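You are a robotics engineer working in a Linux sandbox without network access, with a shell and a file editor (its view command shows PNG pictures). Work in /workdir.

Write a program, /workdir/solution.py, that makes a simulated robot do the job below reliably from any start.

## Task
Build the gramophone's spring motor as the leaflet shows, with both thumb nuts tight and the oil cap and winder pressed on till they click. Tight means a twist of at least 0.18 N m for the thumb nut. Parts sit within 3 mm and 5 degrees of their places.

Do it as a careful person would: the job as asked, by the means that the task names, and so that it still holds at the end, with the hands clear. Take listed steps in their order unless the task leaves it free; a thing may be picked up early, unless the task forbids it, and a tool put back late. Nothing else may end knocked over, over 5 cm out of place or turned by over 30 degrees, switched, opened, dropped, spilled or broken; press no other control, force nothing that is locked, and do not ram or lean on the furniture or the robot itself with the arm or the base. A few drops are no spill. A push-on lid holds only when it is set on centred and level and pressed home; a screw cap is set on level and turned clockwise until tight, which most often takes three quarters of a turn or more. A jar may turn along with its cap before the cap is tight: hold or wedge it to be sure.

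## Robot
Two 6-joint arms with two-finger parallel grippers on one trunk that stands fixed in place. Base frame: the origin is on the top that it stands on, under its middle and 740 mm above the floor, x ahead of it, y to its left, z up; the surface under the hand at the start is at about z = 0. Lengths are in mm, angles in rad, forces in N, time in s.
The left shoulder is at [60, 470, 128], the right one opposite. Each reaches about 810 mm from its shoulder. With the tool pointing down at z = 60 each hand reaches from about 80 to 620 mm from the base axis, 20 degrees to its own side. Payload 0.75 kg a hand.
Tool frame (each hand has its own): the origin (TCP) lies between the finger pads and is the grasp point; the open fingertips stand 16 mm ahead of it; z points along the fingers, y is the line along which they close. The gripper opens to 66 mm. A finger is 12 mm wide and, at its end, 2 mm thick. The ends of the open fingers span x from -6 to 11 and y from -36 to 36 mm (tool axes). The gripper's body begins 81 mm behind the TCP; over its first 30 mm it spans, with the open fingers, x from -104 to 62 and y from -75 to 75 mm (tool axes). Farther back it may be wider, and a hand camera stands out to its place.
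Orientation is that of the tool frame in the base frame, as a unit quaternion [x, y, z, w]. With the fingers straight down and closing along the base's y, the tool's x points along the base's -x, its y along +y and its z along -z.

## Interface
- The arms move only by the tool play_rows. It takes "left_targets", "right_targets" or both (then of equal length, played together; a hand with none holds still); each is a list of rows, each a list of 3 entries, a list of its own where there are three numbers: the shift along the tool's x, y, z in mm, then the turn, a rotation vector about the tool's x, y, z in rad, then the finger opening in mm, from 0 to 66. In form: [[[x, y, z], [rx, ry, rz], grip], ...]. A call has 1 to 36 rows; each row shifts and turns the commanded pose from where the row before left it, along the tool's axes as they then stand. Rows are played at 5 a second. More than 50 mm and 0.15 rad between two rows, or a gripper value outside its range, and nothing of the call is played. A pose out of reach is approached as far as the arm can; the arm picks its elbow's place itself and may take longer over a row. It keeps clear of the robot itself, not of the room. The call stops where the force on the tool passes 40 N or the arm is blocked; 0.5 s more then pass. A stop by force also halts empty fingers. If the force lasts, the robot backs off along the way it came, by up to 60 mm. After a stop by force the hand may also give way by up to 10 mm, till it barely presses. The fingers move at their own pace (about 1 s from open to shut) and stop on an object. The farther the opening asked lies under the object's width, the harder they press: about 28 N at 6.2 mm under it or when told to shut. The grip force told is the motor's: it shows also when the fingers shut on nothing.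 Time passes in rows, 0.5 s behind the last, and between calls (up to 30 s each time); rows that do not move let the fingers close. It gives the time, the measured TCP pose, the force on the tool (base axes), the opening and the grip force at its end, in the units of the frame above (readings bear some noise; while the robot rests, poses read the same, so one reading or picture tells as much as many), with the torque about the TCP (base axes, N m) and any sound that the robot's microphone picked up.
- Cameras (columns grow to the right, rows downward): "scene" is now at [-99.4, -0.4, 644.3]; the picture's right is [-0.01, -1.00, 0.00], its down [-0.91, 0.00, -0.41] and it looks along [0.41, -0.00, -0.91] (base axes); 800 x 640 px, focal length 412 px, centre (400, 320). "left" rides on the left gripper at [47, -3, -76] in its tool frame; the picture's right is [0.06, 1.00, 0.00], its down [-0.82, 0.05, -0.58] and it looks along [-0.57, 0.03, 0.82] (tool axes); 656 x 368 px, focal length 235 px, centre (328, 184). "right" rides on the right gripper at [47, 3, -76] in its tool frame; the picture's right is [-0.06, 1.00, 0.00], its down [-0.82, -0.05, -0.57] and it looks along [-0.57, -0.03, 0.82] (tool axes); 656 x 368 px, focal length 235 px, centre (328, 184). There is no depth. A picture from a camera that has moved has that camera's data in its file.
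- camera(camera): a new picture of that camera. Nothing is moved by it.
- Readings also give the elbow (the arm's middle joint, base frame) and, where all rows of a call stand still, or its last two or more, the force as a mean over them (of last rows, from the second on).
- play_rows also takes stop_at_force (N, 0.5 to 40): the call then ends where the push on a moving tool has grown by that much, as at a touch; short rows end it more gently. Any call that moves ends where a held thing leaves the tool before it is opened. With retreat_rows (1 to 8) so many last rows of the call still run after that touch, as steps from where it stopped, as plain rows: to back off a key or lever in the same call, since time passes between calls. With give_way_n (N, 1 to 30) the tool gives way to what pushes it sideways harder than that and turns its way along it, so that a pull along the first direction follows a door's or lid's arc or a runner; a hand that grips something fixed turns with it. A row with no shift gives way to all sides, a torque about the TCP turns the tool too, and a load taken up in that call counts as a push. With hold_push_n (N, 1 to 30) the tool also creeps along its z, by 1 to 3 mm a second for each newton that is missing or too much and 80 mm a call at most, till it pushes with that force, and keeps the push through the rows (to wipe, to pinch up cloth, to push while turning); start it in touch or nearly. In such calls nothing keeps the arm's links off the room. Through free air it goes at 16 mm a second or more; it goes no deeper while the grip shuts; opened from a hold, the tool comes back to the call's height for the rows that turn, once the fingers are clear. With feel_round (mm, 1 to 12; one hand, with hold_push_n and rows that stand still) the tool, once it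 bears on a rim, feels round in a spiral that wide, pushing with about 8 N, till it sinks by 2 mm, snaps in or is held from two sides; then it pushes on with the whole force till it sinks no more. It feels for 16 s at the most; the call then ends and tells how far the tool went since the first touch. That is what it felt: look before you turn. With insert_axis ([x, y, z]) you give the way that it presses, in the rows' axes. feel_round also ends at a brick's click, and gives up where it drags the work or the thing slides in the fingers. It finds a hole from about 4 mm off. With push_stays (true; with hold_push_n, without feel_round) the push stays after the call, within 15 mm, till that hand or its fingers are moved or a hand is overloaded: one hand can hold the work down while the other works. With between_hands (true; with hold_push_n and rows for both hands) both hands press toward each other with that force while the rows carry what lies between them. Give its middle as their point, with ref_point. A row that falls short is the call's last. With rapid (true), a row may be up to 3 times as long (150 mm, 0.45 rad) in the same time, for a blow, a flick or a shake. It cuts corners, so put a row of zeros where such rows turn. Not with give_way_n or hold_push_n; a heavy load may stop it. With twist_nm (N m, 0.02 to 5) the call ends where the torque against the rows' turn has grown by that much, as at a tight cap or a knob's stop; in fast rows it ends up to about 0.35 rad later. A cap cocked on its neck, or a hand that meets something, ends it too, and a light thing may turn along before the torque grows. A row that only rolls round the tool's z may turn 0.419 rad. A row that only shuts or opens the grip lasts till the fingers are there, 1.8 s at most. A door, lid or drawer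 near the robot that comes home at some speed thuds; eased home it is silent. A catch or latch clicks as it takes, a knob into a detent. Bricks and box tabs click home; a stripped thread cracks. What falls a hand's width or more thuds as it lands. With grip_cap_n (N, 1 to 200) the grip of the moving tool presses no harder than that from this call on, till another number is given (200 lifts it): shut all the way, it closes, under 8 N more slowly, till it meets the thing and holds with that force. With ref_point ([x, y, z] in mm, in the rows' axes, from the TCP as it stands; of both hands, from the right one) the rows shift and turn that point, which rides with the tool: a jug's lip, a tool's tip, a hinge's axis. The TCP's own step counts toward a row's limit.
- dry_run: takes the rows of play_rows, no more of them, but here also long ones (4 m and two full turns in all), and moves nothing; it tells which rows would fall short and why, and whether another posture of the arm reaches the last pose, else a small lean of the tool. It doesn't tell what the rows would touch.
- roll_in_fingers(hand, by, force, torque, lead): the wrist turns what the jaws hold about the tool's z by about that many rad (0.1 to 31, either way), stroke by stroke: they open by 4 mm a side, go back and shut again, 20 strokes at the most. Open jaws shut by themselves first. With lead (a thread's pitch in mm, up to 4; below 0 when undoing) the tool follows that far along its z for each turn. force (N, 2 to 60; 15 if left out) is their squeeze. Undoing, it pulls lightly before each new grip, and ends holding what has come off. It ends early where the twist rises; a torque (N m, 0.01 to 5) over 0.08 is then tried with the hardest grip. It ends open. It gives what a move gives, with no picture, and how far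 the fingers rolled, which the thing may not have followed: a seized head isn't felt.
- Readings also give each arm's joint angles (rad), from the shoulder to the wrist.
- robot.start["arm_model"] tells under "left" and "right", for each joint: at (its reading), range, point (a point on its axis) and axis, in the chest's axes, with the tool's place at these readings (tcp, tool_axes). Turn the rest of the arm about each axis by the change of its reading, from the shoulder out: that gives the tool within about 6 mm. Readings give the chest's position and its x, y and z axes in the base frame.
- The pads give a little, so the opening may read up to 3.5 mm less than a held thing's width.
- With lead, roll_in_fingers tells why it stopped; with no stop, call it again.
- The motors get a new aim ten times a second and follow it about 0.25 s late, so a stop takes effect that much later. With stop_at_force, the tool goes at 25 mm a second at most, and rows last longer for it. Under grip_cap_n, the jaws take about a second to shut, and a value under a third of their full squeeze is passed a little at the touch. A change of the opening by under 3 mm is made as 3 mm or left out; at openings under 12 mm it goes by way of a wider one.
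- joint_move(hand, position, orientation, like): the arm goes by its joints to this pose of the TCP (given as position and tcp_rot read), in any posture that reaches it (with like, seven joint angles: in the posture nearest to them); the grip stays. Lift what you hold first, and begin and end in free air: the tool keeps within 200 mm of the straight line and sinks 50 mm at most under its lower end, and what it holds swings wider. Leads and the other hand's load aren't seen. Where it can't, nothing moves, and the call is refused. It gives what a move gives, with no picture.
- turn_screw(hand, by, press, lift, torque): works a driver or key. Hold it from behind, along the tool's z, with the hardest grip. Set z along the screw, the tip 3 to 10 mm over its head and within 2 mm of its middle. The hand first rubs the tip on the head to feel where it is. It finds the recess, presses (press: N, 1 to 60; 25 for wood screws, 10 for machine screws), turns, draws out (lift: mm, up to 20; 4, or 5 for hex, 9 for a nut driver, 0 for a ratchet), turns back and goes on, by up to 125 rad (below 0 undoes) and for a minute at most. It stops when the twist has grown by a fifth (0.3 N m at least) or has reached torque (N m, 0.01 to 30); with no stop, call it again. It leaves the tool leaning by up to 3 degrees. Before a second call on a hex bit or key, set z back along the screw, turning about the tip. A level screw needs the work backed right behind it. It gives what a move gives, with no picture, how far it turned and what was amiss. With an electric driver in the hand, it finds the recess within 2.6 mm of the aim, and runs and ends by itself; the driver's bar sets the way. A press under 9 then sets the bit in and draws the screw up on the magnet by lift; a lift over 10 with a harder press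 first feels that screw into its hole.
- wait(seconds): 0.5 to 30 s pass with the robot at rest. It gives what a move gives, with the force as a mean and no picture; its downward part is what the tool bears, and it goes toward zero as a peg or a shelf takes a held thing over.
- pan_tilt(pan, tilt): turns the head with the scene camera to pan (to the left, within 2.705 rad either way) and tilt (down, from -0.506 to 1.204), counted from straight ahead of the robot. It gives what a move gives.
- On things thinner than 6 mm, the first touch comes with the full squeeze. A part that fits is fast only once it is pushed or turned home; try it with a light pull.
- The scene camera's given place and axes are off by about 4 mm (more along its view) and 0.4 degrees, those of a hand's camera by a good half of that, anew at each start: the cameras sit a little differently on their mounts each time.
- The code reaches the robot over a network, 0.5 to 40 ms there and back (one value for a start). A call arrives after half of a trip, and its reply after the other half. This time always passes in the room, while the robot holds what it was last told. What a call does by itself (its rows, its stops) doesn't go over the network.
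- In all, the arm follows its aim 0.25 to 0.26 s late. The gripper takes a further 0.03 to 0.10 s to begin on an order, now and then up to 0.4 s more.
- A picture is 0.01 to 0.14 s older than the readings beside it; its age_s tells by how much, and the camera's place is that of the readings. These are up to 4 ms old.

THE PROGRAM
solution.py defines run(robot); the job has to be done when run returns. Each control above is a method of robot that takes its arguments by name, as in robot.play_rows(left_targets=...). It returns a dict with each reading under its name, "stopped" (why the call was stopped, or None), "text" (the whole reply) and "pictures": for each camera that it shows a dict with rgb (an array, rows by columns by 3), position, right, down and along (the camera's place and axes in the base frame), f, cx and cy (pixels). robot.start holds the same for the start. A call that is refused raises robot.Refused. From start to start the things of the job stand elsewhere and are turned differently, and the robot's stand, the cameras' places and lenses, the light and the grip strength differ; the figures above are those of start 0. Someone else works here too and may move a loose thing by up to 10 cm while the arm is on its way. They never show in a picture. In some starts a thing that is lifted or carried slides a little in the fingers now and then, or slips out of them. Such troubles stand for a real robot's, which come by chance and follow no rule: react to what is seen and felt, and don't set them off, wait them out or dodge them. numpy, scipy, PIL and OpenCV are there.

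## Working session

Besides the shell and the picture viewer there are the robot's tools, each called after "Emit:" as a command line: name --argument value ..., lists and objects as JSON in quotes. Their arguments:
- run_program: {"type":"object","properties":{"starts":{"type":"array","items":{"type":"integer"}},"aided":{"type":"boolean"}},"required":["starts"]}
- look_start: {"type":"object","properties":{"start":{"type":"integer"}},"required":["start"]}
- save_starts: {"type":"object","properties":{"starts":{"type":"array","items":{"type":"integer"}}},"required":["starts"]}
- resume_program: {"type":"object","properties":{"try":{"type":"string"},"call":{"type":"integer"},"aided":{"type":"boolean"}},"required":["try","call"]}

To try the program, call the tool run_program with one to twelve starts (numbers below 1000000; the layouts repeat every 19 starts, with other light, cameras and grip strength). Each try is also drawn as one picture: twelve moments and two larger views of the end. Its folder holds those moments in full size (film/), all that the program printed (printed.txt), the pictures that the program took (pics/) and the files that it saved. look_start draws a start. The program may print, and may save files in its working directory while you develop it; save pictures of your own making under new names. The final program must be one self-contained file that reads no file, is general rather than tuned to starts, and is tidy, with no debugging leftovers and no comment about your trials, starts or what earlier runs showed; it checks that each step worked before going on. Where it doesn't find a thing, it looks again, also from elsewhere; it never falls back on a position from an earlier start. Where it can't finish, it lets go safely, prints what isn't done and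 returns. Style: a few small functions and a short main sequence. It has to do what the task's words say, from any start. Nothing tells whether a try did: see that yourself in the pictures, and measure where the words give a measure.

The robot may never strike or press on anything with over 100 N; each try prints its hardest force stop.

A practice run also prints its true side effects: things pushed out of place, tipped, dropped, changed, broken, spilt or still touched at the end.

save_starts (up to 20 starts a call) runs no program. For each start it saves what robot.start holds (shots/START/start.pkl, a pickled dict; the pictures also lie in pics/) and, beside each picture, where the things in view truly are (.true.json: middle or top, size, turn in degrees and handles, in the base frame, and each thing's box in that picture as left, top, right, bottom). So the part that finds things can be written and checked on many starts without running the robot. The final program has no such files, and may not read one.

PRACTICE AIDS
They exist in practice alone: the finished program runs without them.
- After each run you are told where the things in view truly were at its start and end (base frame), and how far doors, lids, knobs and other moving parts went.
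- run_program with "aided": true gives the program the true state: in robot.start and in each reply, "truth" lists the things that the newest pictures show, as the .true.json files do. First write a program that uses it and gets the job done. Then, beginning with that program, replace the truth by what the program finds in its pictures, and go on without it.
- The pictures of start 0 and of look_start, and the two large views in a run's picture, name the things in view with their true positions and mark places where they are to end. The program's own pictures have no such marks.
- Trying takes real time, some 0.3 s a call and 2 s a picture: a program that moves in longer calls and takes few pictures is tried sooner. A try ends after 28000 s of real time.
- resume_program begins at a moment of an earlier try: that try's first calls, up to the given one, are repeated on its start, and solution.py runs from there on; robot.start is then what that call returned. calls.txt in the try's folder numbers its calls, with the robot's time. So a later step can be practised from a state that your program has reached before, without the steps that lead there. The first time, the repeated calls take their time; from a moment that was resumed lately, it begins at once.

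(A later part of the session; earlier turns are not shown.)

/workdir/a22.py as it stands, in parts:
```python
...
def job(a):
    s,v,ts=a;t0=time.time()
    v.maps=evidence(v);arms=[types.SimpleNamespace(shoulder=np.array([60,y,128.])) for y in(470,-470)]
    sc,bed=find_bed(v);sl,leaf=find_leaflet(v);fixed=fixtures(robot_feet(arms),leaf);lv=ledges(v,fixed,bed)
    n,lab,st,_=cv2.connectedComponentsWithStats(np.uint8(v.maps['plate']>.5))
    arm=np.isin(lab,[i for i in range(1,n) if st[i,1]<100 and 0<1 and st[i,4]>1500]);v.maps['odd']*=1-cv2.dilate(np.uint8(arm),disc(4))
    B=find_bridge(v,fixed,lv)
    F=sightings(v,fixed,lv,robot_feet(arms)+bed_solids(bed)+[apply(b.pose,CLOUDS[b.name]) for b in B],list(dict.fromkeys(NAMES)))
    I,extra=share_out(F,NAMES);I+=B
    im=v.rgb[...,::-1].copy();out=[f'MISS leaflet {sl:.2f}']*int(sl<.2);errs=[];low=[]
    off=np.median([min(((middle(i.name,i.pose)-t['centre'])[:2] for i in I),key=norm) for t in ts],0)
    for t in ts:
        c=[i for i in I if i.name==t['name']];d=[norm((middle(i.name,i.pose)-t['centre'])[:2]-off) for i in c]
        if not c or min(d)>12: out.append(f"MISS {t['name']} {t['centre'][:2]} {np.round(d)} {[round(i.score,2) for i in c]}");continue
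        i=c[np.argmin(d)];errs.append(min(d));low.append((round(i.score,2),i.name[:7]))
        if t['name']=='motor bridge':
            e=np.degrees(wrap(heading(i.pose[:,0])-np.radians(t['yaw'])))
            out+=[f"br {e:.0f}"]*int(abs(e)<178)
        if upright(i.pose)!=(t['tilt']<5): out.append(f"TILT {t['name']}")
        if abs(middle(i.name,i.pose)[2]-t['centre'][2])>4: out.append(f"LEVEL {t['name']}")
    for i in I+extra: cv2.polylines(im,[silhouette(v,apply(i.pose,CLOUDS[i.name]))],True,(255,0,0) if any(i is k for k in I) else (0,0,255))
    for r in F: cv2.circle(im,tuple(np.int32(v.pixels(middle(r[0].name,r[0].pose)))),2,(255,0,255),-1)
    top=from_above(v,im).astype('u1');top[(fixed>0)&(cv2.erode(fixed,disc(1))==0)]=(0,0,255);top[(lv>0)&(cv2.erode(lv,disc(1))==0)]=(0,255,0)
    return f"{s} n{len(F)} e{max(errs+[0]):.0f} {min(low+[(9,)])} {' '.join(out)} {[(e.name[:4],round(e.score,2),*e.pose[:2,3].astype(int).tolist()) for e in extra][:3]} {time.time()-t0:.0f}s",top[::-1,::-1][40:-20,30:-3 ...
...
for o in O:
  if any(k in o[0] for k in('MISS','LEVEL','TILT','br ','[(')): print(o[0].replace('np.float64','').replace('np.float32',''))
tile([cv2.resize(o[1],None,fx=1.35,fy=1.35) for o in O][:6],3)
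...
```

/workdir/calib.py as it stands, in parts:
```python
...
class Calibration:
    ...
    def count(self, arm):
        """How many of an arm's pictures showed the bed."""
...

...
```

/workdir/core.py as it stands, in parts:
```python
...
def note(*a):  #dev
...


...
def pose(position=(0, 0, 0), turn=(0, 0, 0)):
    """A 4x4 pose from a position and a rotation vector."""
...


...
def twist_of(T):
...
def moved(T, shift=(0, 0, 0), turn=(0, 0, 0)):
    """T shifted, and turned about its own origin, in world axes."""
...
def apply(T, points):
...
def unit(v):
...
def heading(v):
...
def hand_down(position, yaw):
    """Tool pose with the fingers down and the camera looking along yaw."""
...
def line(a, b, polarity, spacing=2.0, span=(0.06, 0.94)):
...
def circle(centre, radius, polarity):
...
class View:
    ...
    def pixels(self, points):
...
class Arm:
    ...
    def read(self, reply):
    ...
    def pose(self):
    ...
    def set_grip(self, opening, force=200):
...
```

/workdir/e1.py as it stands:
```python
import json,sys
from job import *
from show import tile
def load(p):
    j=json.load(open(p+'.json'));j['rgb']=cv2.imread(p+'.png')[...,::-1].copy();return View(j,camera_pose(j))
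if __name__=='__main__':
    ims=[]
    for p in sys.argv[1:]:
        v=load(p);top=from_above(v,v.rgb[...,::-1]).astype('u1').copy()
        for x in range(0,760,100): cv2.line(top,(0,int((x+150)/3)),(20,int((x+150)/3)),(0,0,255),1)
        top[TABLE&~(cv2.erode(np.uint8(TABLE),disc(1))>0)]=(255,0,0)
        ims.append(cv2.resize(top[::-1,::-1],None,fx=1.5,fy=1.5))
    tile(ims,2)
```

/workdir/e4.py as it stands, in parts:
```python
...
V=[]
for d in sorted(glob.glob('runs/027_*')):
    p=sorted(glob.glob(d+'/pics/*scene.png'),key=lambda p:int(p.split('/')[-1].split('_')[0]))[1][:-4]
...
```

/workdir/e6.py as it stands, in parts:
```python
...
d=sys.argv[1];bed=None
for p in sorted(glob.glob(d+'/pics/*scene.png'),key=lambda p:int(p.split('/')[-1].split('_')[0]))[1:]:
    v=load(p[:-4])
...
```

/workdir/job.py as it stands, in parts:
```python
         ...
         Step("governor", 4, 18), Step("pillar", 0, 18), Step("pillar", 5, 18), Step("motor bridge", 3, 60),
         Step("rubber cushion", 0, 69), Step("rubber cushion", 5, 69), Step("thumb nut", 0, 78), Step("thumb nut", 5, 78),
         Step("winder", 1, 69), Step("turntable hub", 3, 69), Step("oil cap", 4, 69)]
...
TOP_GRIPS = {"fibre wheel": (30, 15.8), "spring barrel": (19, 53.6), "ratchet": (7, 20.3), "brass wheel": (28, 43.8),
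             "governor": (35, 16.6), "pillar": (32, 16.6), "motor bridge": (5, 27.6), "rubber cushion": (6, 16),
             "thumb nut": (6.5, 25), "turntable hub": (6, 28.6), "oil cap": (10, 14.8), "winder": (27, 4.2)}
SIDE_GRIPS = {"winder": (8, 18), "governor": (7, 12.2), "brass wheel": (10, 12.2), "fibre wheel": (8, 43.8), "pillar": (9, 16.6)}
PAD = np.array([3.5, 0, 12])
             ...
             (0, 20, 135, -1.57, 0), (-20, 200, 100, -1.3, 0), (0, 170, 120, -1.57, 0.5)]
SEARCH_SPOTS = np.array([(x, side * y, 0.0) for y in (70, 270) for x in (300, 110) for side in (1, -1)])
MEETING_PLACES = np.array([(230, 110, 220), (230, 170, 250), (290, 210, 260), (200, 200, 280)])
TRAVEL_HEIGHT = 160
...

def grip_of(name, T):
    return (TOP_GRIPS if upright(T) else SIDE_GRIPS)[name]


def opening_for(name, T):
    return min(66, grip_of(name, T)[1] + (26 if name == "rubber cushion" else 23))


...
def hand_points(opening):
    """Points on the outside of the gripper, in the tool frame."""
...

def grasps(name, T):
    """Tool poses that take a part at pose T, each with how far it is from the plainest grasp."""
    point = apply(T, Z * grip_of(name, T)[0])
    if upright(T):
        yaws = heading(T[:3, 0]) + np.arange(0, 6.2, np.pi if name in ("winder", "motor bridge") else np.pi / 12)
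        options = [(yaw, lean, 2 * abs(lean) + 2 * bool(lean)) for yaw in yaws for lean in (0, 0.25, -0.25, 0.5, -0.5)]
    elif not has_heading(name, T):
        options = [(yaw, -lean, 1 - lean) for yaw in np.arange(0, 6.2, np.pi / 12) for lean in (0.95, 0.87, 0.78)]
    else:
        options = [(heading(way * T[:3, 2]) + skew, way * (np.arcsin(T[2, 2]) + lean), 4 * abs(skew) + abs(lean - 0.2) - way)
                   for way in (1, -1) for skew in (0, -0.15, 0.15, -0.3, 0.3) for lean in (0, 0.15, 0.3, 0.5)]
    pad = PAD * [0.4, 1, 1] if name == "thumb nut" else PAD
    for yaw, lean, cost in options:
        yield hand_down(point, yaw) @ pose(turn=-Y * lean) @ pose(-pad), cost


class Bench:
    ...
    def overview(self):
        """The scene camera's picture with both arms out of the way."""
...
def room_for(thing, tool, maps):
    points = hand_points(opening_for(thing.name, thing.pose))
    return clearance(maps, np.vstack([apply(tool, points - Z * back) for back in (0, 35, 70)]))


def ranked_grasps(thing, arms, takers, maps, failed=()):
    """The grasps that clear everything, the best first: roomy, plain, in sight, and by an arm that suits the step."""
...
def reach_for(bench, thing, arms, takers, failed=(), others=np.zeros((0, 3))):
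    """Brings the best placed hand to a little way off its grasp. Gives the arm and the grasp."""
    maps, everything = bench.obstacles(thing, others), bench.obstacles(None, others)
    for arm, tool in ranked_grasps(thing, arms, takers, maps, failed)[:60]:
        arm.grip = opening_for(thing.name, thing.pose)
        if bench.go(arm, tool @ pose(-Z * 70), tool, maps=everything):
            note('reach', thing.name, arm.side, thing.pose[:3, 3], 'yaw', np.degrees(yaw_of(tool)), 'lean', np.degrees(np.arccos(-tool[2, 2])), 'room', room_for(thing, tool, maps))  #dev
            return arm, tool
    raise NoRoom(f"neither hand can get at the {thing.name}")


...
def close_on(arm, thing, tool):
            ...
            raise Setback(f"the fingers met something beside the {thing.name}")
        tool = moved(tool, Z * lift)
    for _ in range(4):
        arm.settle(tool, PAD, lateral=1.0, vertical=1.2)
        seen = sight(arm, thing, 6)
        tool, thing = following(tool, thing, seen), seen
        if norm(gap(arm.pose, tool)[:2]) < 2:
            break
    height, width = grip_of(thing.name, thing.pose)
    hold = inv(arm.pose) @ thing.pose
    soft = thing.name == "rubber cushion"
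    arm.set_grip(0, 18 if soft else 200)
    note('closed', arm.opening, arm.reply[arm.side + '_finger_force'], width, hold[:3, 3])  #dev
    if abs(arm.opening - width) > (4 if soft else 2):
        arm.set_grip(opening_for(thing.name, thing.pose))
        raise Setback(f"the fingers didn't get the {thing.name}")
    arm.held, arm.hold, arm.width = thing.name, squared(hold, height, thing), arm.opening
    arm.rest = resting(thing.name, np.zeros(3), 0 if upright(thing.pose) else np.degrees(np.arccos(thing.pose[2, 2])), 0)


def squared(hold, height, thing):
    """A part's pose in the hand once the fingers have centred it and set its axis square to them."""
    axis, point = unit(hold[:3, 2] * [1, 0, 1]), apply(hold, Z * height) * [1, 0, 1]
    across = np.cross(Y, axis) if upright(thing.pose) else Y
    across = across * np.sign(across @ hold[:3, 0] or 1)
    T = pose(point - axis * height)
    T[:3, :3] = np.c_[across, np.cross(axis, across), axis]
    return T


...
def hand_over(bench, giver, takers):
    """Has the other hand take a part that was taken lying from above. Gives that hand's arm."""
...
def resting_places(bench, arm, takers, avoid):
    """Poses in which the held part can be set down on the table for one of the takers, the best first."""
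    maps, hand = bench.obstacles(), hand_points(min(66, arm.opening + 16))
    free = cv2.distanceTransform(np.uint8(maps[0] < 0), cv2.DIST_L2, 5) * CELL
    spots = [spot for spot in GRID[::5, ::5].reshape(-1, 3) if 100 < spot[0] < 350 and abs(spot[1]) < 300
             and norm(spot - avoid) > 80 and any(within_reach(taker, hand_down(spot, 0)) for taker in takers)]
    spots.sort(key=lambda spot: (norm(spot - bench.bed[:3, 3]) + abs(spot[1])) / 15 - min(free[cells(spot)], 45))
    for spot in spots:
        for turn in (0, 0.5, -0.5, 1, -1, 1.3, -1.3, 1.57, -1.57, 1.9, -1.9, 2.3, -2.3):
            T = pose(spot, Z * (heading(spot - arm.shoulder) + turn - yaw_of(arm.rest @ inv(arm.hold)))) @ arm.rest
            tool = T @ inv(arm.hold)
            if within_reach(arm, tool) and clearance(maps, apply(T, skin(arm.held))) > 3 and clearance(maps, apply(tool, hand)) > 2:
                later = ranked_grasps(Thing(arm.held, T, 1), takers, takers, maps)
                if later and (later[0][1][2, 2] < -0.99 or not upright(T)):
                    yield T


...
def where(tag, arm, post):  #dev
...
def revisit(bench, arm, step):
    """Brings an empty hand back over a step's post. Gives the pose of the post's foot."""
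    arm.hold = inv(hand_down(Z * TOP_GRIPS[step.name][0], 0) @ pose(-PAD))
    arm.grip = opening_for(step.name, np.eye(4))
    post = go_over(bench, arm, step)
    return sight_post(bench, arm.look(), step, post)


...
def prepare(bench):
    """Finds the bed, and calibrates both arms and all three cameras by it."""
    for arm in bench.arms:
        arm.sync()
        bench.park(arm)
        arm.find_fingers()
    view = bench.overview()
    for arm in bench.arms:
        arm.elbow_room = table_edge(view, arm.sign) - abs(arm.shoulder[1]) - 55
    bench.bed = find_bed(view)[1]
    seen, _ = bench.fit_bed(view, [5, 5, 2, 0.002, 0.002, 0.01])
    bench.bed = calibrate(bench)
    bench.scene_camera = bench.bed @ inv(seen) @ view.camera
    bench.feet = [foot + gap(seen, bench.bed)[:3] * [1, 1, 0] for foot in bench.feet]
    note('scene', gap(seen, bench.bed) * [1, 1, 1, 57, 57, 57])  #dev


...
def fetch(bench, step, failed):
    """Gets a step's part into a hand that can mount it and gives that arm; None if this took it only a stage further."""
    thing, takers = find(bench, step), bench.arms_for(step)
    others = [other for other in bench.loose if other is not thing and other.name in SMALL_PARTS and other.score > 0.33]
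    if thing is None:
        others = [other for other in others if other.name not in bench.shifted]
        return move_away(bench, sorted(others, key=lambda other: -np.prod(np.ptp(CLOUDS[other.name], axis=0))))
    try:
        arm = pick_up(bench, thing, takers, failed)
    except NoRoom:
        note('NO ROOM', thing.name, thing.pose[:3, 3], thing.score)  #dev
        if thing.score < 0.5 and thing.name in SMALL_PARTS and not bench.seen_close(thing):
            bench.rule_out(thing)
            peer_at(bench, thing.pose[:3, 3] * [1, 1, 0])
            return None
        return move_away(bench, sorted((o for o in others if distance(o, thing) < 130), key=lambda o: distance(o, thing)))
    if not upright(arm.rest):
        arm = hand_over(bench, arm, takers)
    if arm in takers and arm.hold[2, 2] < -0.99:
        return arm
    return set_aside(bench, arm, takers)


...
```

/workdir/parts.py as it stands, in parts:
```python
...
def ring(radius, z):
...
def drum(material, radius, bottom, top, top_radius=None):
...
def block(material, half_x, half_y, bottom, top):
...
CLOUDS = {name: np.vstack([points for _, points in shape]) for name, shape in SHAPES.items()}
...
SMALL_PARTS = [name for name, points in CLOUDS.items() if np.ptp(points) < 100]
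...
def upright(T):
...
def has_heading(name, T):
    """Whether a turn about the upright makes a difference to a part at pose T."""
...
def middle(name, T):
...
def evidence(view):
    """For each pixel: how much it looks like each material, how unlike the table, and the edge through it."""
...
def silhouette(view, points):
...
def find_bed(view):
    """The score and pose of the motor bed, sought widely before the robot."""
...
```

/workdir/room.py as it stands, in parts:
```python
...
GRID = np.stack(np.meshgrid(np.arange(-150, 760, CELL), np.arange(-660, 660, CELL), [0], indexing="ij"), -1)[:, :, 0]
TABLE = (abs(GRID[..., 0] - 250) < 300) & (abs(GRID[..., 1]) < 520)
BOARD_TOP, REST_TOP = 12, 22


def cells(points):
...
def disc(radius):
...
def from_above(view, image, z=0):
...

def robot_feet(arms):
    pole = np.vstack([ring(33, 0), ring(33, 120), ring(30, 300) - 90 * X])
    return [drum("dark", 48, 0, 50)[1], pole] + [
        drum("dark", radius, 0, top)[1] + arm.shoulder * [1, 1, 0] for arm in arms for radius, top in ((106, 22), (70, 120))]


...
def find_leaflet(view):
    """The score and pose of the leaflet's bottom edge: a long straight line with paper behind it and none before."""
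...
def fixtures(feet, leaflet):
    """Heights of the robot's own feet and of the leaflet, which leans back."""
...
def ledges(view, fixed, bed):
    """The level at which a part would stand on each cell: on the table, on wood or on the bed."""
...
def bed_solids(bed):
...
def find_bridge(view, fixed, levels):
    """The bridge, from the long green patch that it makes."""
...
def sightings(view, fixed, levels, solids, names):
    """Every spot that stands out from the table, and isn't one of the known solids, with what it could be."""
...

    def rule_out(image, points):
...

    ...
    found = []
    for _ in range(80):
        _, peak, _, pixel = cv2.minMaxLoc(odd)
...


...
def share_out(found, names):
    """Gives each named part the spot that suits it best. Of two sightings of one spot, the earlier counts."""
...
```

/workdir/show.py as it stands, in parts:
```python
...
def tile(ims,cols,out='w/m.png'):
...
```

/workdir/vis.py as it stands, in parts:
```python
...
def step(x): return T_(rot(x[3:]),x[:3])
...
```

```bash
cd /workdir; python3 - <<'E'
def edit(f,*pairs):
    s=open(f).read()
    for a,b in pairs:
        assert s.count(a)==1,(a,s.count(a))
        s=s.replace(a,b)
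    open(f,'w').write(s)
edit('room.py',
('''TABLE = (abs(GRID[..., 0] - 250) < 300) & (abs(GRID[..., 1]) < 520)
''','''TABLE = (GRID[..., 0] > -50) & (abs(GRID[..., 1]) < 520) & (GRID[..., 0] < np.where(abs(GRID[..., 1] - 60) < 460, 640, 550))
'''),
('''def robot_feet(arms):
    pole = np.vstack([ring(33, 0), ring(33, 120), ring(30, 300) - 90 * X])
    return [drum("dark", 48, 0, 50)[1], pole] + [
        drum("dark", radius, 0, top)[1] + arm.shoulder * [1, 1, 0] for arm in arms for radius, top in ((106, 22), (70, 120))]
''','''def base_plate(arm, z):
    """The corners of the octagon that an arm stands on, from its front round its inner side."""
    angles = arm.sign * np.radians(22.5 - 45 * np.arange(8))
    return 108.2 * np.c_[np.cos(angles), np.sin(angles), 0 * angles] + [*arm.shoulder[:2], z]


def robot_feet(arms):
    """The solids of the camera's pole and of the arms' bases."""
    pole = np.vstack([ring(33, 0), ring(33, 120), ring(30, 300) - 90 * X])
    plates = [np.vstack([base_plate(arm, 0), base_plate(arm, 12)]) for arm in arms]
    return [drum("dark", 48, 0, 50)[1], pole] + plates + [drum("dark", 70, 0, 120)[1] + arm.shoulder * [1, 1, 0] for arm in arms]


def true_camera(view, arms):
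    """The scene camera's pose, corrected by the edges of the arms' base plates."""
    edges = np.vstack([line(*base_plate(arm, z)[i:i + 2], -arm.sign, 3.0) for arm in arms for i, z in enumerate((12, 0, 0, 0))])
    T, _, found = fit(view, np.eye(4), lambda eye: edges, [6, 6, 6, 0.002, 0.002, 0.008], (8, 6, 4, 3, 2, 2))
    note('plates', found, twist_of(T) * [1, 1, 1, 57, 57, 57])  #dev
    return inv(T) @ view.camera if found > 0.6 else view.camera
'''))
edit('job.py',
('''SEARCH_SPOTS = np.array([(x, side * y, 0.0) for y in (70, 270) for x in (300, 110) for side in (1, -1)])
''','''SEARCH_SPOTS = np.array([(x, side * y, 0.0) for x, y in ((300, 70), (110, 70), (300, 270), (110, 270), (500, 330))
                         for side in (1, -1)])
'''),
('''    view = bench.overview()
    for arm in bench.arms:
        arm.elbow_room''','''    view = bench.overview()
    view.camera = true_camera(view, bench.arms)
    for arm in bench.arms:
        arm.elbow_room'''),
('''    bench.scene_camera = bench.bed @ inv(seen) @ view.camera
    bench.feet = [foot + gap(seen, bench.bed)[:3] * [1, 1, 0] for foot in bench.feet]
''','''    correction = bench.bed @ inv(seen)
    bench.scene_camera, bench.feet = correction @ view.camera, [apply(correction, foot) for foot in bench.feet]
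'''))
E
grep -n "feet" job.py room.py | cut -c1-170; sed -i 's/shoulder=np.array(\[60,y,128.\]))/shoulder=np.array([60,y,128.]),sign=np.sign(y))/' a22.py
cat > e7.py <<'E'
from e1 import *
import glob,types,time
from multiprocessing import Pool
np.set_printoptions(precision=0, suppress=True, linewidth=200)
cv2.setNumThreads(1)
NAMES=SMALL_PARTS+['pillar','rubber cushion','thumb nut']
def job(d):
    p=sorted(glob.glob(d+'/pics/*scene.png'),key=lambda p:int(p.split('/')[-1].split('_')[0]))[2 if '107' not in d else 4][:-4]
    v=load(p);v.maps=evidence(v);arms=[types.SimpleNamespace(shoulder=np.array([60,y,128.]),sign=np.sign(y)) for y in(470,-470)]
    v.camera=true_camera(v,arms);t0=time.time()
    bed=find_bed(v)[1];fixed=fixtures(robot_feet(arms),find_leaflet(v)[1]);lv=ledges(v,fixed,bed)
    B=find_bridge(v,fixed,lv);rests=[apply(t.pose, block("wood", 108, 25, -t.pose[2, 3], 9)[1]) for t in B]
    F=sightings(v,fixed,lv,robot_feet(arms)+bed_solids(bed)+rests,list(dict.fromkeys(NAMES)))
    I,extra=share_out(F,NAMES);im=v.rgb[...,::-1].copy()
    for i in I+extra: cv2.polylines(im,[silhouette(v,apply(i.pose,CLOUDS[i.name]))],True,(255,0,0) if any(i is k for k in I) else (0,0,255))
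    for r in F: cv2.circle(im,tuple(np.int32(v.pixels(middle(r[0].name,r[0].pose)))),2,(255,0,255),-1)
    top=from_above(v,im).astype('u1');top[(fixed>0)&(cv2.erode(fixed,disc(1))==0)]=(0,0,255);top[TABLE&~(cv2.erode(np.uint8(TABLE),disc(1))>0)]=(255,0,0)
    return f"{d[-3:]} n{len(F)} {len(I)} low {min((round(i.score,2),i.name) for i in I)} far {[(r[0].name[:6],round(r[0].score,2),r[0].pose[:2,3]) for r in F if r[0].pose[0,3]>500]} extra {[(e.name[:6],round(e.score,2),e.pose[:2,3]) for e in extra]} {time.time()-t0:.0f}s",top[::-1,::-1][20:-20]
O=Pool(2).map(job,sorted(glob.glob('runs/027_*')))
for o in O: print(o[0].replace('np.float64','').replace('array',''))
tile([o[1] for o in O],3)
E
python3 e7.py
```

```text
job.py:99:        self.levels, self.bed, self.scene_camera, self.feet = self.fixed, None, None, robot_feet(self.arms)
job.py:176:        self.fixed = fixtures(self.feet, find_leaflet(view)[1])
job.py:187:        return self.feet + bed_solids(self.bed) + rests + [apply(thing.pose, CLOUDS[thing.name]) for thing in self.mounted]
job.py:223:            off = self.feet[0].mean(0) * [1, 1, 0]  #dev
job.py:729:    bench.scene_camera, bench.feet = correction @ view.camera, [apply(correction, foot) for foot in bench.feet]
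room.py:47:def robot_feet(arms):
room.py:82:def fixtures(feet, leaflet):
room.py:83:    """Heights of the robot's own feet and of the leaflet, which leans back."""
room.py:85:    return np.maximum(np.minimum(height_map(feet), 120), np.float32(np.clip(2.1 * behind, 0, 270) * (abs(aside) < 220)))
100 n56 14 low ((0.51), 'turntable hub') far [('pillar', (0.38), ([598., 247.])), ('pillar', (0.38), ([598., 247.])), ('pillar', (0.38), ([599., 247.])), ('pillar', (0.37), ([598., 247.])), ('pillar', (0.37), ([598., 246.])), ('pillar', (0.37), ([599., 247.])), ('oil ca', (0.24), ([551., 259.])), ('oil ca', (0.24), ([551., 259.])), ('oil ca', (0.21), ([ 605., -177.])), ('oil ca', (0.21), ([ 605., -177.])), ('oil ca', (0.2), ([ 557., -171.])), ('oil ca', (0.19), ([533., 255.])), ('pillar', (0.13), ([ 531., -467.]))] extra [('pillar', (0.43), ([143.,   1.])), ('pillar', (0.38), ([598., 247.]))] 16s
101 n59 14 low ((0.5), 'oil cap') far [('pillar', (0.35), ([603., 283.])), ('pillar', (0.35), ([603., 283.])), ('pillar', (0.35), ([603., 283.])), ('oil ca', (0.21), ([556., 293.])), ('oil ca', (0.21), ([ 623., -141.])), ('oil ca', (0.21), ([556., 293.])), ('turnta', (0.2), ([607., 316.])), ('oil ca', (0.2), ([ 569., -136.])), ('winder', (0.19), ([558., 313.])), ('oil ca', (0.17), ([538., 288.])), ('pillar', (0.15), ([ 527., -427.])), ('thumb ', (0.15), ([ 541., -511.])), ('spring', (0.15), ([ 557., -471.])), ('oil ca', (0.14), ([ 542., -482.]))] extra [('winder', (0.44), ([376., 334.])), ('pillar', (0.35), ([603., 283.]))] 17s
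102 n34 14 low ((0.36), 'oil cap') far [('pillar', (0.33), ([599., 251.])), ('pillar', (0.33), ([598., 250.])), ('rubber', (0.22), ([557., 279.])), ('rubber', (0.22), ([557., 279.])), ('oil ca', (0.21), ([533., 258.])), ('oil ca', (0.18), ([641., 291.])), ('rubber', (0.18), ([ 605., -161.])), ('rubber', (0.17), ([ 605., -161.])), ('oil ca', (0.17), ([ 542., -158.])), ('pillar', (0.15), ([ 522., -478.]))] extra [] 7s
103 n55 14 low ((0.42), 'oil cap') far [('pillar', (0.38), ([ 501., -156.])), ('pillar', (0.37), ([538., 205.])), ('pillar', (0.37), ([538., 205.])), ('pillar', (0.25), ([ 535., -471.])), ('pillar', (0.25), ([ 535., -471.])), ('pillar', (0.23), ([637., 275.])), ('rubber', (0.23), ([644., 276.])), ('pillar', (0.22), ([607., 264.])), ('spring', (0.22), ([ 524., -178.])), ('rubber', (0.22), ([ 655., -256.])), ('rubber', (0.2), ([ 598., -205.])), ('rubber', (0.19), ([ 598., -205.])), ('rubber', (0.19), ([ 598., -205.])), ('rubber', (0.19), ([ 598., -205.])), ('rubber', (0.19), ([ 598., -205.])), ('oil ca', (0.19), ([572., 243.])), ('rubber', (0.18), ([ 598., -205.])), ('pillar', (0.18), ([ 600., -195.])), ('pillar', (0.18), ([568., 260.])), ('oil ca', (0.16), ([ 569., -212.])), ('oil ca', (0.15), ([ 583., -221.])), ('oil ca', (0.14), ([ 501., -210.]))] extra [('pillar', (0.38), ([ 501., -156.])), ('ratche', (0.38), ([ 477., -186.])), ('pillar', (0.37), ([538., 205.]))] 13s
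104 n42 14 low ((0.23), 'ratchet') far [('pillar', (0.35), ([591., 293.])), ('pillar', (0.35), ([591., 293.])), ('pillar', (0.35), ([591., 293.])), ('pillar', (0.35), ([591., 293.])), ('pillar', (0.35), ([591., 291.])), ('winder', (0.24), ([545., 315.])), ('winder', (0.24), ([546., 315.])), ('rubber', (0.24), ([552., 319.])), ('oil ca', (0.22), ([635., 332.])), ('pillar', (0.16), ([ 531., -471.]))] extra [('pillar', (0.35), ([591., 293.]))] 11s
105 n42 14 low ((0.46), 'turntable hub') far [('ratche', (0.31), ([ 511., -262.])), ('pillar', (0.31), ([ 564., -228.])), ('pillar', (0.29), ([ 529., -481.])), ('spring', (0.21), ([ 539., -256.])), ('oil ca', (0.21), ([ 585., -291.])), ('oil ca', (0.21), ([ 585., -291.])), ('oil ca', (0.21), ([ 585., -291.])), ('oil ca', (0.21), ([ 585., -291.])), ('oil ca', (0.2), ([604., 163.])), ('rubber', (0.19), ([ 616., -288.])), ('oil ca', (0.18), ([575., 180.]))] extra [('ratche', (0.36), ([ 489., -257.]))] 13s
106 n60 14 low ((0.53), 'turntable hub') far [('pillar', (0.39), ([572., 257.])), ('pillar', (0.38), ([575., 257.])), ('ratche', (0.34), ([ 515., -144.])), ('oil ca', (0.25), ([613., 298.])), ('oil ca', (0.25), ([613., 298.])), ('rubber', (0.22), ([529., 280.])), ('pillar', (0.21), ([628., 341.])), ('oil ca', (0.21), ([ 596., -164.])), ('oil ca', (0.21), ([ 596., -164.])), ('oil ca', (0.21), ([ 596., -164.])), ('oil ca', (0.19), ([ 559., -154.])), ('pillar', (0.19), ([564., 289.])), ('pillar', (0.19), ([565., 290.])), ('pillar', (0.15), ([ 527., -465.])), ('pillar', (0.15), ([ 527., -465.]))] extra [('pillar', (0.39), ([572., 257.]))] 19s
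107 n80 14 low ((0.38), 'turntable hub') far [('fibre ', (0.65), ([556., 336.])), ('rubber', (0.49), ([553., 347.])), ('rubber', (0.49), ([553., 347.])), ('rubber', (0.44), ([565., 328.])), ('pillar', (0.38), ([616., 192.])), ('pillar', (0.38), ([616., 192.])), ('oil ca', (0.23), ([ 560., -222.])), ('rubber', (0.22), ([576., 222.])), ('oil ca', (0.22), ([ 615., -234.])), ('oil ca', (0.22), ([ 615., -234.])), ('oil ca', (0.22), ([ 615., -234.])), ('rubber', (0.22), ([576., 220.])), ('oil ca', (0.22), ([ 560., -222.])), ('pillar', (0.2), ([ 512., -440.])), ('pillar', (0.2), ([ 512., -440.])), ('oil ca', (0.2), ([ 575., -236.])), ('pillar', (0.18), ([ 527., -425.])), ('pillar', (0.18), ([ 527., -425.])), ('pillar', (0.16), ([549., 224.])), ('pillar', (0.16), ([612., 254.])), ('thumb ', (0.12), ([ 534., -504.]))] extra [('pillar', (0.39), ([-8., 44.])), ('pillar', (0.38), ([616., 192.])), ('pillar', (0.36), ([ -95., -403.]))] 28s
108 n76 14 low ((0.4), 'turntable hub') far [('pillar', (0.37), ([611., 163.])), ('pillar', (0.36), ([608., 164.])), ('oil ca', (0.24), ([ 528., -238.])), ('turnta', (0.23), ([613., 196.])), ('pillar', (0.22), ([628., 230.])), ('rubber', (0.2), ([569., 195.])), ('oil ca', (0.2), ([ 553., -246.])), ('oil ca', (0.2), ([ 564., -254.])), ('oil ca', (0.2), ([ 564., -254.])), ('oil ca', (0.19), ([ 610., -260.])), ('oil ca', (0.18), ([503., 186.])), ('winder', (0.18), ([ 639., -331.]))] extra [('pillar', (0.44), ([ -95., -404.])), ('pillar', (0.37), ([611., 163.])), ('pillar', (0.36), ([-6., 45.]))] 30s
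109 n36 14 low ((0.47), 'oil cap') far [('pillar', (0.34), ([609., 245.])), ('pillar', (0.34), ([609., 245.])), ('pillar', (0.34), ([609., 245.])), ('pillar', (0.34), ([608., 245.])), ('pillar', (0.34), ([610., 247.])), ('pillar', (0.27), ([ 544., -462.])), ('oil ca', (0.24), ([560., 256.])), ('oil ca', (0.24), ([560., 256.])), ('brass ', (0.22), ([ 650., -186.])), ('oil ca', (0.22), ([ 608., -181.])), ('winder', (0.21), ([562., 271.])), ('oil ca', (0.19), ([ 549., -170.])), ('oil ca', (0.19), ([543., 253.]))] extra [] 13s
110 n51 14 low ((0.4), 'turntable hub') far [('pillar', (0.36), ([576., 242.])), ('pillar', (0.36), ([574., 243.])), ('oil ca', (0.22), ([615., 281.])), ('oil ca', (0.22), ([615., 281.])), ('turnta', (0.21), ([578., 276.])), ('oil ca', (0.21), ([529., 253.])), ('oil ca', (0.21), ([529., 253.])), ('oil ca', (0.2), ([ 525., -166.])), ('oil ca', (0.2), ([ 525., -166.])), ('winder', (0.2), ([563., 273.])), ('pillar', (0.19), ([ 520., -477.])), ('pillar', (0.19), ([534., 271.])), ('rubber', (0.19), ([ 584., -170.])), ('rubber', (0.19), ([ 584., -170.])), ('oil ca', (0.17), ([ 608., -182.])), ('ratche', (0.14), ([ 637., -221.]))] extra [('pillar', (0.36), ([143.,   3.])), ('pillar', (0.36), ([576., 242.]))] 15s
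111 n52 14 low ((0.53), 'turntable hub') far [('pillar', (0.35), ([567., 254.])), ('pillar', (0.35), ([567., 254.])), ('pillar', (0.34), ([567., 252.])), ('pillar', (0.34), ([567., 252.])), ('rubber', (0.31), ([617., 252.])), ('winder', (0.29), ([ 645., -188.])), ('pillar', (0.29), ([649., 375.])), ('pillar', (0.29), ([ 531., -485.])), ('oil ca', (0.26), ([609., 292.])), ('oil ca', (0.26), ([609., 292.])), ('oil ca', (0.26), ([521., 264.])), ('oil ca', (0.25), ([521., 264.])), ('pillar', (0.24), ([ 518., -497.])), ('oil ca', (0.23), ([ 581., -175.])), ('oil ca', (0.23), ([ 581., -175.])), ('rubber', (0.23), ([528., 281.])), ('oil ca', (0.2), ([ 521., -163.])), ('oil ca', (0.19), ([ 522., -164.])), ('pillar', (0.17), ([507., 277.]))] extra [] 16s
```

View /workdir/w/m.png

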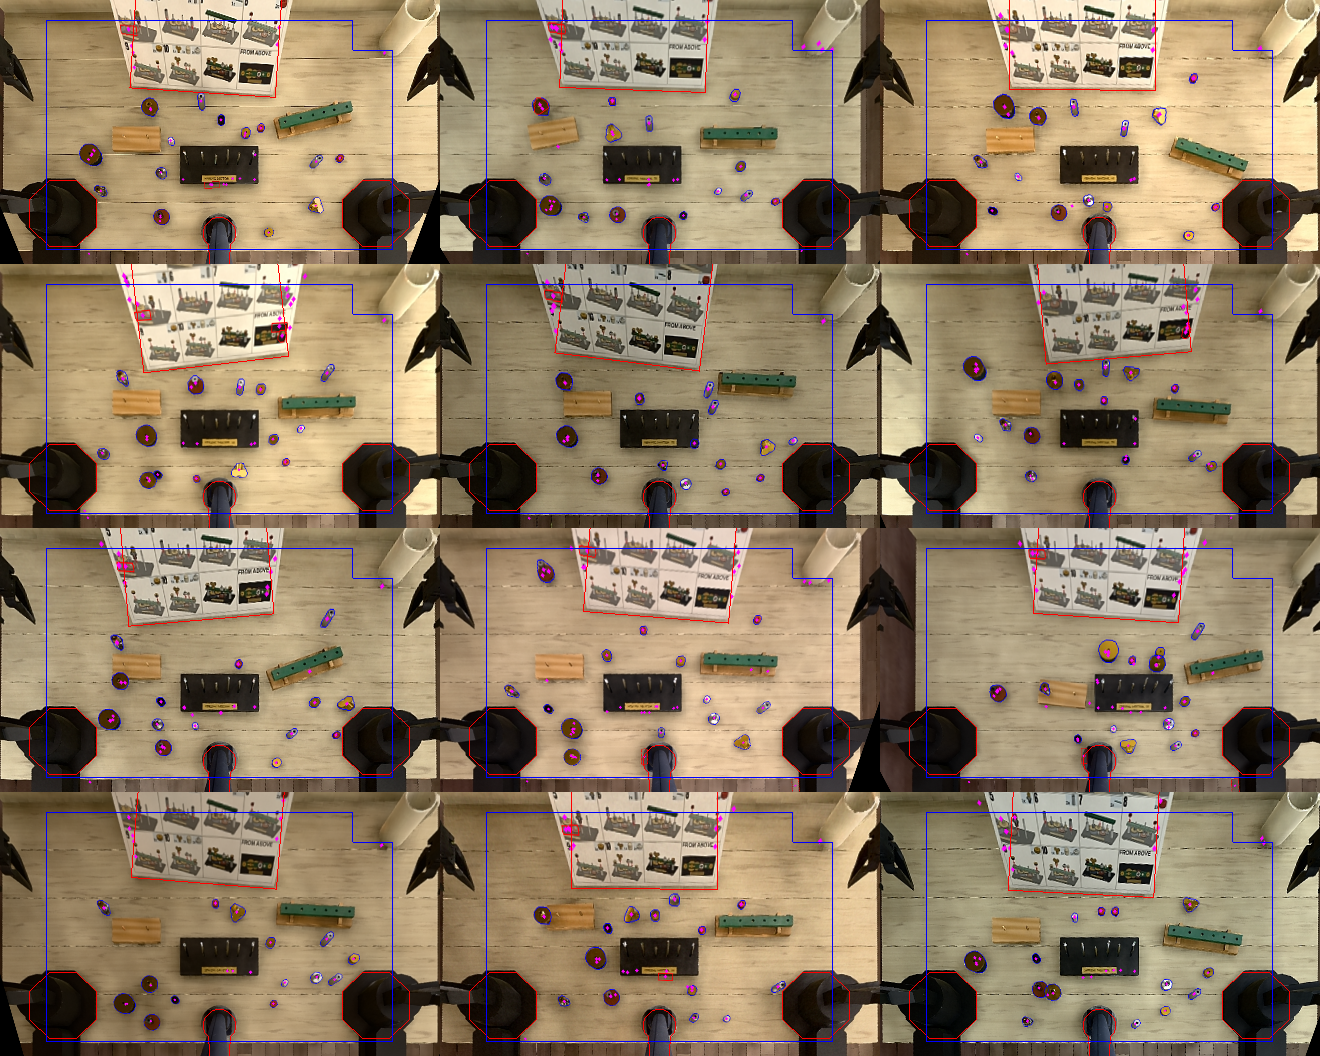

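```bash
cd /workdir; cat > ed.py <<'E'
def edit(f,*pairs):
    s=open(f).read()
    for a,b in pairs:
        assert s.count(a)==1,(a,s.count(a))
        s=s.replace(a,b)
    open(f,'w').write(s)
E
python3 - <<'E'
from ed import edit
edit('room.py',
('''BOARD_TOP, REST_TOP = 12, 22
''','''BOARD_TOP, REST_TOP = 12, 22
LEAFLET = np.array([[x, y, 2.1 * x] for x in (0, 130) for y in (-215, 215)])
'''),
('''    plates = [np.vstack([base_plate(arm, 0), base_plate(arm, 12)]) for arm in arms]
    return [drum("dark", 48, 0, 50)[1], pole] + plates + [drum("dark", 70, 0, 120)[1] + arm.shoulder * [1, 1, 0] for arm in arms]
''','''    base = drum("dark", 70, 0, 120)[1], block("dark", 65, 66, 0, 60)[1] - 140 * X
    plates = [np.vstack([base_plate(arm, 0), base_plate(arm, 12)]) for arm in arms]
    return [drum("dark", 48, 0, 50)[1], pole] + plates + [piece + arm.shoulder * [1, 1, 0] for arm in arms for piece in base]
'''))
edit('job.py',
('''        self.levels, self.bed, self.scene_camera, self.feet = self.fixed, None, None, robot_feet(self.arms)
''','''        self.levels, self.feet = self.fixed, robot_feet(self.arms)
        self.bed, self.leaflet, self.scene_camera = None, None, None
'''),
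('''        self.fixed = fixtures(self.feet, find_leaflet(view)[1])
''','''        self.leaflet = find_leaflet(view)[1]
        self.fixed = fixtures(self.feet, self.leaflet)
'''),
('''        return self.feet + bed_solids(self.bed) + rests + [apply(thing.pose, CLOUDS[thing.name]) for thing in self.mounted]
''','''        mounted = [apply(thing.pose, CLOUDS[thing.name]) for thing in self.mounted]
        return self.feet + [apply(self.leaflet, LEAFLET)] + bed_solids(self.bed) + rests + mounted
'''))
edit('e7.py',("bed_solids(bed)+rests","bed_solids(bed)+rests+[apply(find_leaflet(v)[1],LEAFLET)]"),
("far {[(r[0].name[:6],round(r[0].score,2),r[0].pose[:2,3]) for r in F if r[0].pose[0,3]>500]}","far {sum(r[0].pose[0,3]>500 for r in F)}"),
("    top=from_above","    if d[-3:] in('107','108','100'): cv2.imwrite(f'w/j{d[-3:]}.png',im[130:560,100:760])\n    top=from_above"))
E
python3 e7.py; python3 -c "
from show import tile;import cv2
tile([cv2.imread(f'w/j{i}.png') for i in (107,108)],2)"
```

```text
100 n42 14 low ((0.51), 'turntable hub') far 1 extra [('pillar', (0.43), ([143.,   1.]))] 16s
101 n47 14 low ((0.5), 'oil cap') far 4 extra [('winder', (0.44), ([376., 334.]))] 17s
102 n24 14 low ((0.36), 'oil cap') far 1 extra [] 6s
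103 n32 14 low ((0.42), 'oil cap') far 2 extra [] 10s
104 n31 14 low ((0.23), 'ratchet') far 1 extra [] 10s
105 n29 14 low ((0.46), 'turntable hub') far 1 extra [] 9s
106 n45 14 low ((0.53), 'turntable hub') far 2 extra [] 15s
107 n65 14 low ((0.38), 'turntable hub') far 9 extra [('pillar', (0.39), ([-8., 44.]))] 22s
108 n61 14 low ((0.4), 'turntable hub') far 0 extra [('pillar', (0.36), ([-6., 45.]))] 23s
109 n23 14 low ((0.47), 'oil cap') far 1 extra [] 9s
110 n35 14 low ((0.4), 'turntable hub') far 1 extra [('pillar', (0.36), ([143.,   3.]))] 11s
111 n34 14 low ((0.53), 'turntable hub') far 2 extra [] 10s
```

View /workdir/w/m.png

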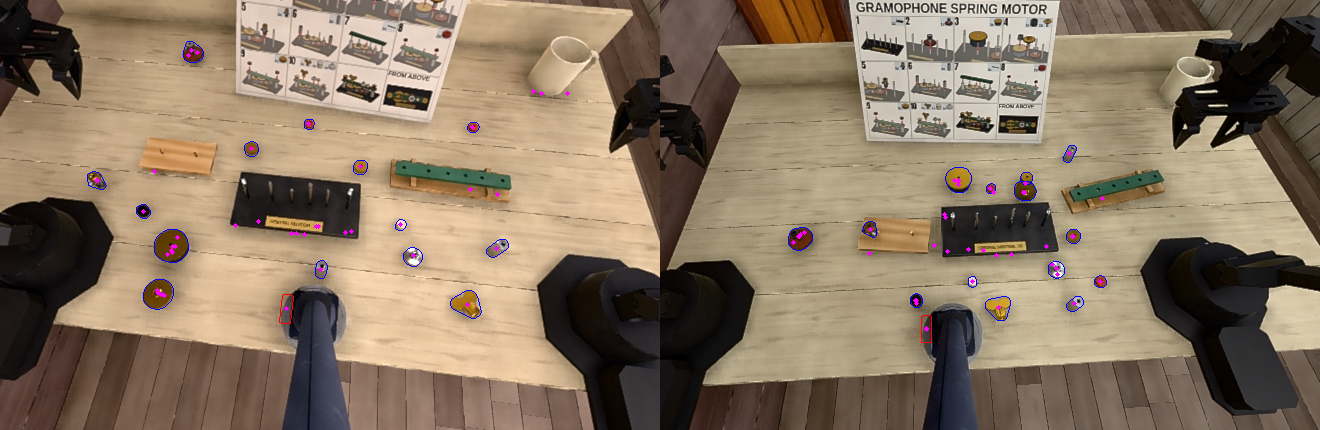

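```bash
cd /workdir; sed -i 's/for _ in range(80):/for _ in range(120):/' room.py; ls runs/025_start47/*.pkl | tr '\n' ' '; grep -n "=====\|SETBACK\|NO ROOM\|^reach\|set aside\|^survey\|^peer" runs/025_start47/log.txt | sed 's/  */ /g; s/np.float64//g' | sed -n '/pillar 0/,/motor bridge 3/p' | cut -c1-190 | head -70
```

```text
runs/025_start47/log.pkl runs/025_start47/state0_119.pkl runs/025_start47/state10_1214.pkl runs/025_start47/state11_1358.pkl runs/025_start47/state12_1534.pkl runs/025_start47/state13_1617.pkl runs/025_start47/state14_1686.pkl runs/025_start47/state1_152.pkl runs/025_start47/state2_190.pkl runs/025_start47/state3_346.pkl runs/025_start47/state4_383.pkl runs/025_start47/state5_455.pkl runs/025_start47/state6_518.pkl runs/025_start47/state7_1061.pkl runs/025_start47/state8_1093.pkl runs/025_start47/state9_1175.pkl 172:===== pillar 0 455
173:survey 48 [] [('rubber cushion', array([ 68., -33.])), ('pillar', array([ -83., -406.]))]
174:reach pillar right [ 314.3 -138. -0. ] yaw 60.0 lean 0.0 room 4
182:set aside pillar [315. 0. 0.]
184:survey 50 [] [('rubber cushion', array([ 68., -33.])), ('pillar', array([ -83., -406.]))]
185:reach pillar left [314. 0.4 0. ] yaw -60.0 lean 0.0 room 4
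207:===== pillar 5 518
208:survey 49 [] [('rubber cushion', array([ 68., -33.])), ('pillar', array([ -83., -406.]))]
209:reach pillar right [ 265.2 -152.3 -0. ] yaw 60.0 lean 0.0 room 4
217:SETBACK stopped in row 1 (right hand): the held thing left the tool; the commanded pose is now the measured one
218:survey 55 [('pillar', [230.0, -140.0, 8.0], 90, 236)] [('rubber cushion', array([ 68., -33.])), ('pillar', array([ 220., -127.]))]
219:NO ROOM pillar [ -83.3 -405.9 9. ] 0.43
221:peer [ -83.3 -405.9 0. ] [('rubber cushion', array([ 25., -197., -0.]), (0.9)), ('rubber cushion', array([ 69., -298., -0.]), (0.9)), ('thumb nut', array([ 105., -180., 0.]), (0.78))] [[
222:survey 53 [] [('rubber cushion', array([ 68., -33.]))]
223:NO ROOM pillar [ 220.3 -126.7 9. ] 0.42
225:peer [ 220.3 -126.7 0. ] [('thumb nut', array([ 104., -181., 0.]), (0.76)), ('thumb nut', array([296., 64., 0.]), (0.76)), ('thumb nut', array([ 103., -181., -0.]), (0.76)), ('thumb nut'
226:survey 52 [('pillar', [230.0, -140.0, 8.0], 90, 236)] [('rubber cushion', array([ 68., -33.]))]
228:peer [-69.5 451.8 0. ] [] [[200.0, 90.0, 39.0], [230.0, -140.0, 8.0]]
230:peer [300. 70. 0.] [('thumb nut', array([296., 61., -0.]), (0.93)), ('turntable hub', array([ 45., -80., -0.]), (0.54))] [[200.0, 90.0, 39.0], [230.0, -140.0, 8.0]]
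232:peer [300. -70. 0.] [('thumb nut', array([296., 63., -0.]), (0.79))] [[200.0, 90.0, 39.0], [230.0, -140.0, 8.0]]
234:peer [110. 70. 0.] [('rubber cushion', array([ 25., -200., -0.]), (0.85)), ('thumb nut', array([ 106., -182., -0.]), (0.49)), ('turntable hub', array([ 47., -80., 0.]), (0.47))] [[200.0,
236:peer [110. -70. 0.] [('thumb nut', array([ 105., -181., -0.]), (0.88)), ('rubber cushion', array([ 24., -199., -0.]), (0.69)), ('turntable hub', array([ 46., -79., -0.]), (0.45)), ('turn
237:survey 52 [] [('rubber cushion', array([ 68., -33.]))]
238:NO ROOM pillar [ 219.9 -126.7 9. ] 0.44
239:SETBACK it can't be seen or got at
240:survey 56 [('pillar', [230.0, -140.0, 8.0], 90, 236)] [('pillar', array([ 220., -127.]))]
241:NO ROOM pillar [ -83. -405.4 9. ] 0.45
243:peer [ -83. -405.4 0. ] [('rubber cushion', array([ 69., -298., -0.]), (0.92)), ('rubber cushion', array([ 25., -197., -0.]), (0.88)), ('thumb nut', array([ 107., -179., -0.]), (0.75))] 
244:survey 53 [] []
245:NO ROOM pillar [ 220.3 -126.7 9. ] 0.42
247:peer [ 220.3 -126.7 0. ] [('thumb nut', array([ 103., -180., -0.]), (0.78)), ('thumb nut', array([296., 64., -0.]), (0.75)), ('thumb nut', array([296., 64., 0.]), (0.75)), ('thumb nut', 
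248:survey 53 [('pillar', [230.0, -140.0, 8.0], 90, 236)] []
250:peer [-71.7 452.2 0. ] [] [[200.0, 90.0, 39.0], [230.0, -140.0, 8.0]]
252:peer [300. 70. 0.] [('thumb nut', array([296., 61., -0.]), (0.93)), ('turntable hub', array([ 44., -80., -0.]), (0.49))] [[200.0, 90.0, 39.0], [230.0, -140.0, 8.0]]
254:peer [300. -70. 0.] [('thumb nut', array([296., 63., -0.]), (0.8)), ('pillar', array([ 255., -148., 9.]), (0.45)), ('pillar', array([ 219., -127., 9.]), (0.44)), ('pillar', array([ 255.,
255:survey 51 [] []
256:reach pillar right [ 254.9 -148.1 9. ] yaw -227.41 lean 8.59 room 2
266:reach pillar left [230.7 108.8 217.7] yaw -66.71 lean 0.0 room 4
276:set aside pillar [315. 0. 0.]
278:survey 48 [] []
279:reach pillar right [314.9 0.4 -0. ] yaw 60.0 lean 0.0 room 4
301:===== motor bridge 3 1061
```

```bash
cd /workdir; python3 - <<'E'
from ed import edit
edit('job.py',
('''def grip_of(name, T):
    return (TOP_GRIPS if upright(T) else SIDE_GRIPS)[name]


def opening_for(name, T):
    return min(66, grip_of(name, T)[1] + (26 if name == "rubber cushion" else 23))
''','''def endwise(hold):
    """Whether the fingers close along the axis of a part that has this pose in the hand."""
    return abs(hold[1, 2]) > 0.8


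def grip_of(name, hold):
    """The height on a part at which the fingers take it, and their opening there."""
    if endwise(hold):
        return HEIGHTS[name] / 2, HEIGHTS[name] - 0.5
    height = apply(inv(hold), PAD)[2]
    return min(TOP_GRIPS[name], SIDE_GRIPS.get(name, TOP_GRIPS[name]), key=lambda grip: abs(grip[0] - height))


def opening_for(name, hold):
    return min(66, grip_of(name, hold)[1] + (26 if name == "rubber cushion" else 23))


def fit_to_mount(hold):
    return hold[2, 2] < -0.99


def fit_to_hand_over(name, hold):
    return grip_of(name, hold) == SIDE_GRIPS.get(name)
'''),
('''def grasps(name, T):
    """Tool poses that take a part at pose T, each with how far it is from the plainest grasp."""
    point = apply(T, Z * grip_of(name, T)[0])
    if upright(T):
        yaws = heading(T[:3, 0]) + np.arange(0, 6.2, np.pi if name in ("winder", "motor bridge") else np.pi / 12)
        options = [(yaw, lean, 2 * abs(lean) + 2 * bool(lean)) for yaw in yaws for lean in (0, 0.25, -0.25, 0.5, -0.5)]
    elif not has_heading(name, T):
        options = [(yaw, -lean, 1 - lean) for yaw in np.arange(0, 6.2, np.pi / 12) for lean in (0.95, 0.87, 0.78)]
    else:
        options = [(heading(way * T[:3, 2]) + skew, way * (np.arcsin(T[2, 2]) + lean), 4 * abs(skew) + abs(lean - 0.2) - way)
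                   for way in (1, -1) for skew in (0, -0.15, 0.15, -0.3, 0.3) for lean in (0, 0.15, 0.3, 0.5)]
    pad = PAD * [0.4, 1, 1] if name == "thumb nut" else PAD
    for yaw, lean, cost in options:
        yield hand_down(point, yaw) @ pose(turn=-Y * lean) @ pose(-pad), cost
''','''def ways_to_take(name, T):
    """Height on the part, the hand's yaw and lean, and how far that is from the plainest way, for a part at pose T."""
    if upright(T):
        yaws = heading(T[:3, 0]) + np.arange(0, 6.2, np.pi if name in ("winder", "motor bridge") else np.pi / 12)
        return [(TOP_GRIPS[name][0], yaw, lean, 2 * abs(lean) + 2 * bool(lean))
                for yaw in yaws for lean in (0, 0.25, -0.25, 0.5, -0.5)]
    if not has_heading(name, T):
        return [(SIDE_GRIPS[name][0], yaw, -lean, 1 - lean) for yaw in np.arange(0, 6.2, np.pi / 12) for lean in (0.95, 0.87, 0.78)]
    axis, slope = T[:3, 2], np.arcsin(T[2, 2])
    ways = [(SIDE_GRIPS[name][0], heading(way * axis) + skew, way * (slope + lean), 4 * abs(skew) + abs(lean - 0.2) - way)
            for way in (1, -1) for skew in (0, -0.15, 0.15, -0.3, 0.3) for lean in (0, 0.15, 0.3, 0.5)]
    if abs(slope) < 0.1:  # by its other end, or by both, a hemmed-in part can at least be moved into the open
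        ways += [(height, heading(axis) + turn + flip, lean, 12 + abs(lean)) for flip in (0, np.pi) for lean in (0, 0.3, -0.3)
                 for height, turn in ((TOP_GRIPS[name][0], 0), (HEIGHTS[name] / 2, np.pi / 2))]
    return ways


def grasps(name, T):
    """Tool poses that take a part at pose T, each with how far it is from the plainest grasp."""
    pad = PAD * [0.4, 1, 1] if name == "thumb nut" else PAD
    for height, yaw, lean, cost in ways_to_take(name, T):
        yield hand_down(apply(T, Z * height), yaw) @ pose(turn=-Y * lean) @ pose(-pad), cost
'''),
('points = hand_points(opening_for(thing.name, thing.pose))','points = hand_points(opening_for(thing.name, inv(tool) @ thing.pose))'),
('arm.grip = opening_for(thing.name, thing.pose)','arm.grip = opening_for(thing.name, inv(tool) @ thing.pose)'),
('''    height, width = grip_of(thing.name, thing.pose)
    hold = inv(arm.pose) @ thing.pose
''','''    hold = inv(arm.pose) @ thing.pose
    height, width = grip_of(thing.name, hold)
'''),
('arm.set_grip(opening_for(thing.name, thing.pose))','arm.set_grip(opening_for(thing.name, hold))'),
('''    axis, point = unit(hold[:3, 2] * [1, 0, 1])''','''    if endwise(hold):
        return moved(hold, -Y * apply(hold, Z * height)[1])
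    axis, point = unit(hold[:3, 2] * [1, 0, 1])'''),
('''                later = ranked_grasps(Thing(arm.held, T, 1), takers, takers, maps)
                if later and (later[0][1][2, 2] < -0.99 or not upright(T)):
                    yield T
''','''                for _, later in ranked_grasps(Thing(arm.held, T, 1), takers, takers, maps)[:1]:
                    if fit_to_mount(inv(later) @ T) or fit_to_hand_over(arm.held, inv(later) @ T):
                        yield T
'''),
('opening_for(step.name, np.eye(4))','opening_for(step.name, arm.hold)'),
('''    if not upright(arm.rest):
        arm = hand_over(bench, arm, takers)
    if arm in takers and arm.hold[2, 2] < -0.99:
''','''    if fit_to_hand_over(arm.held, arm.hold):
        arm = hand_over(bench, arm, takers)
    if arm in takers and fit_to_mount(arm.hold):
'''))
E
grep -n "grip_of\|opening_for" job.py | cut -c1-140; python3 -c "import job"
```

```text
39:def grip_of(name, hold):
47:def opening_for(name, hold):
48:    return min(66, grip_of(name, hold)[1] + (26 if name == "rubber cushion" else 23))
56:    return grip_of(name, hold) == SIDE_GRIPS.get(name)
283:    points = hand_points(opening_for(thing.name, inv(tool) @ thing.pose))
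308:        arm.grip = opening_for(thing.name, inv(tool) @ thing.pose)
388:    height, width = grip_of(thing.name, hold)
393:        arm.set_grip(opening_for(thing.name, hold))
581:    arm.grip = opening_for(step.name, arm.hold)
```

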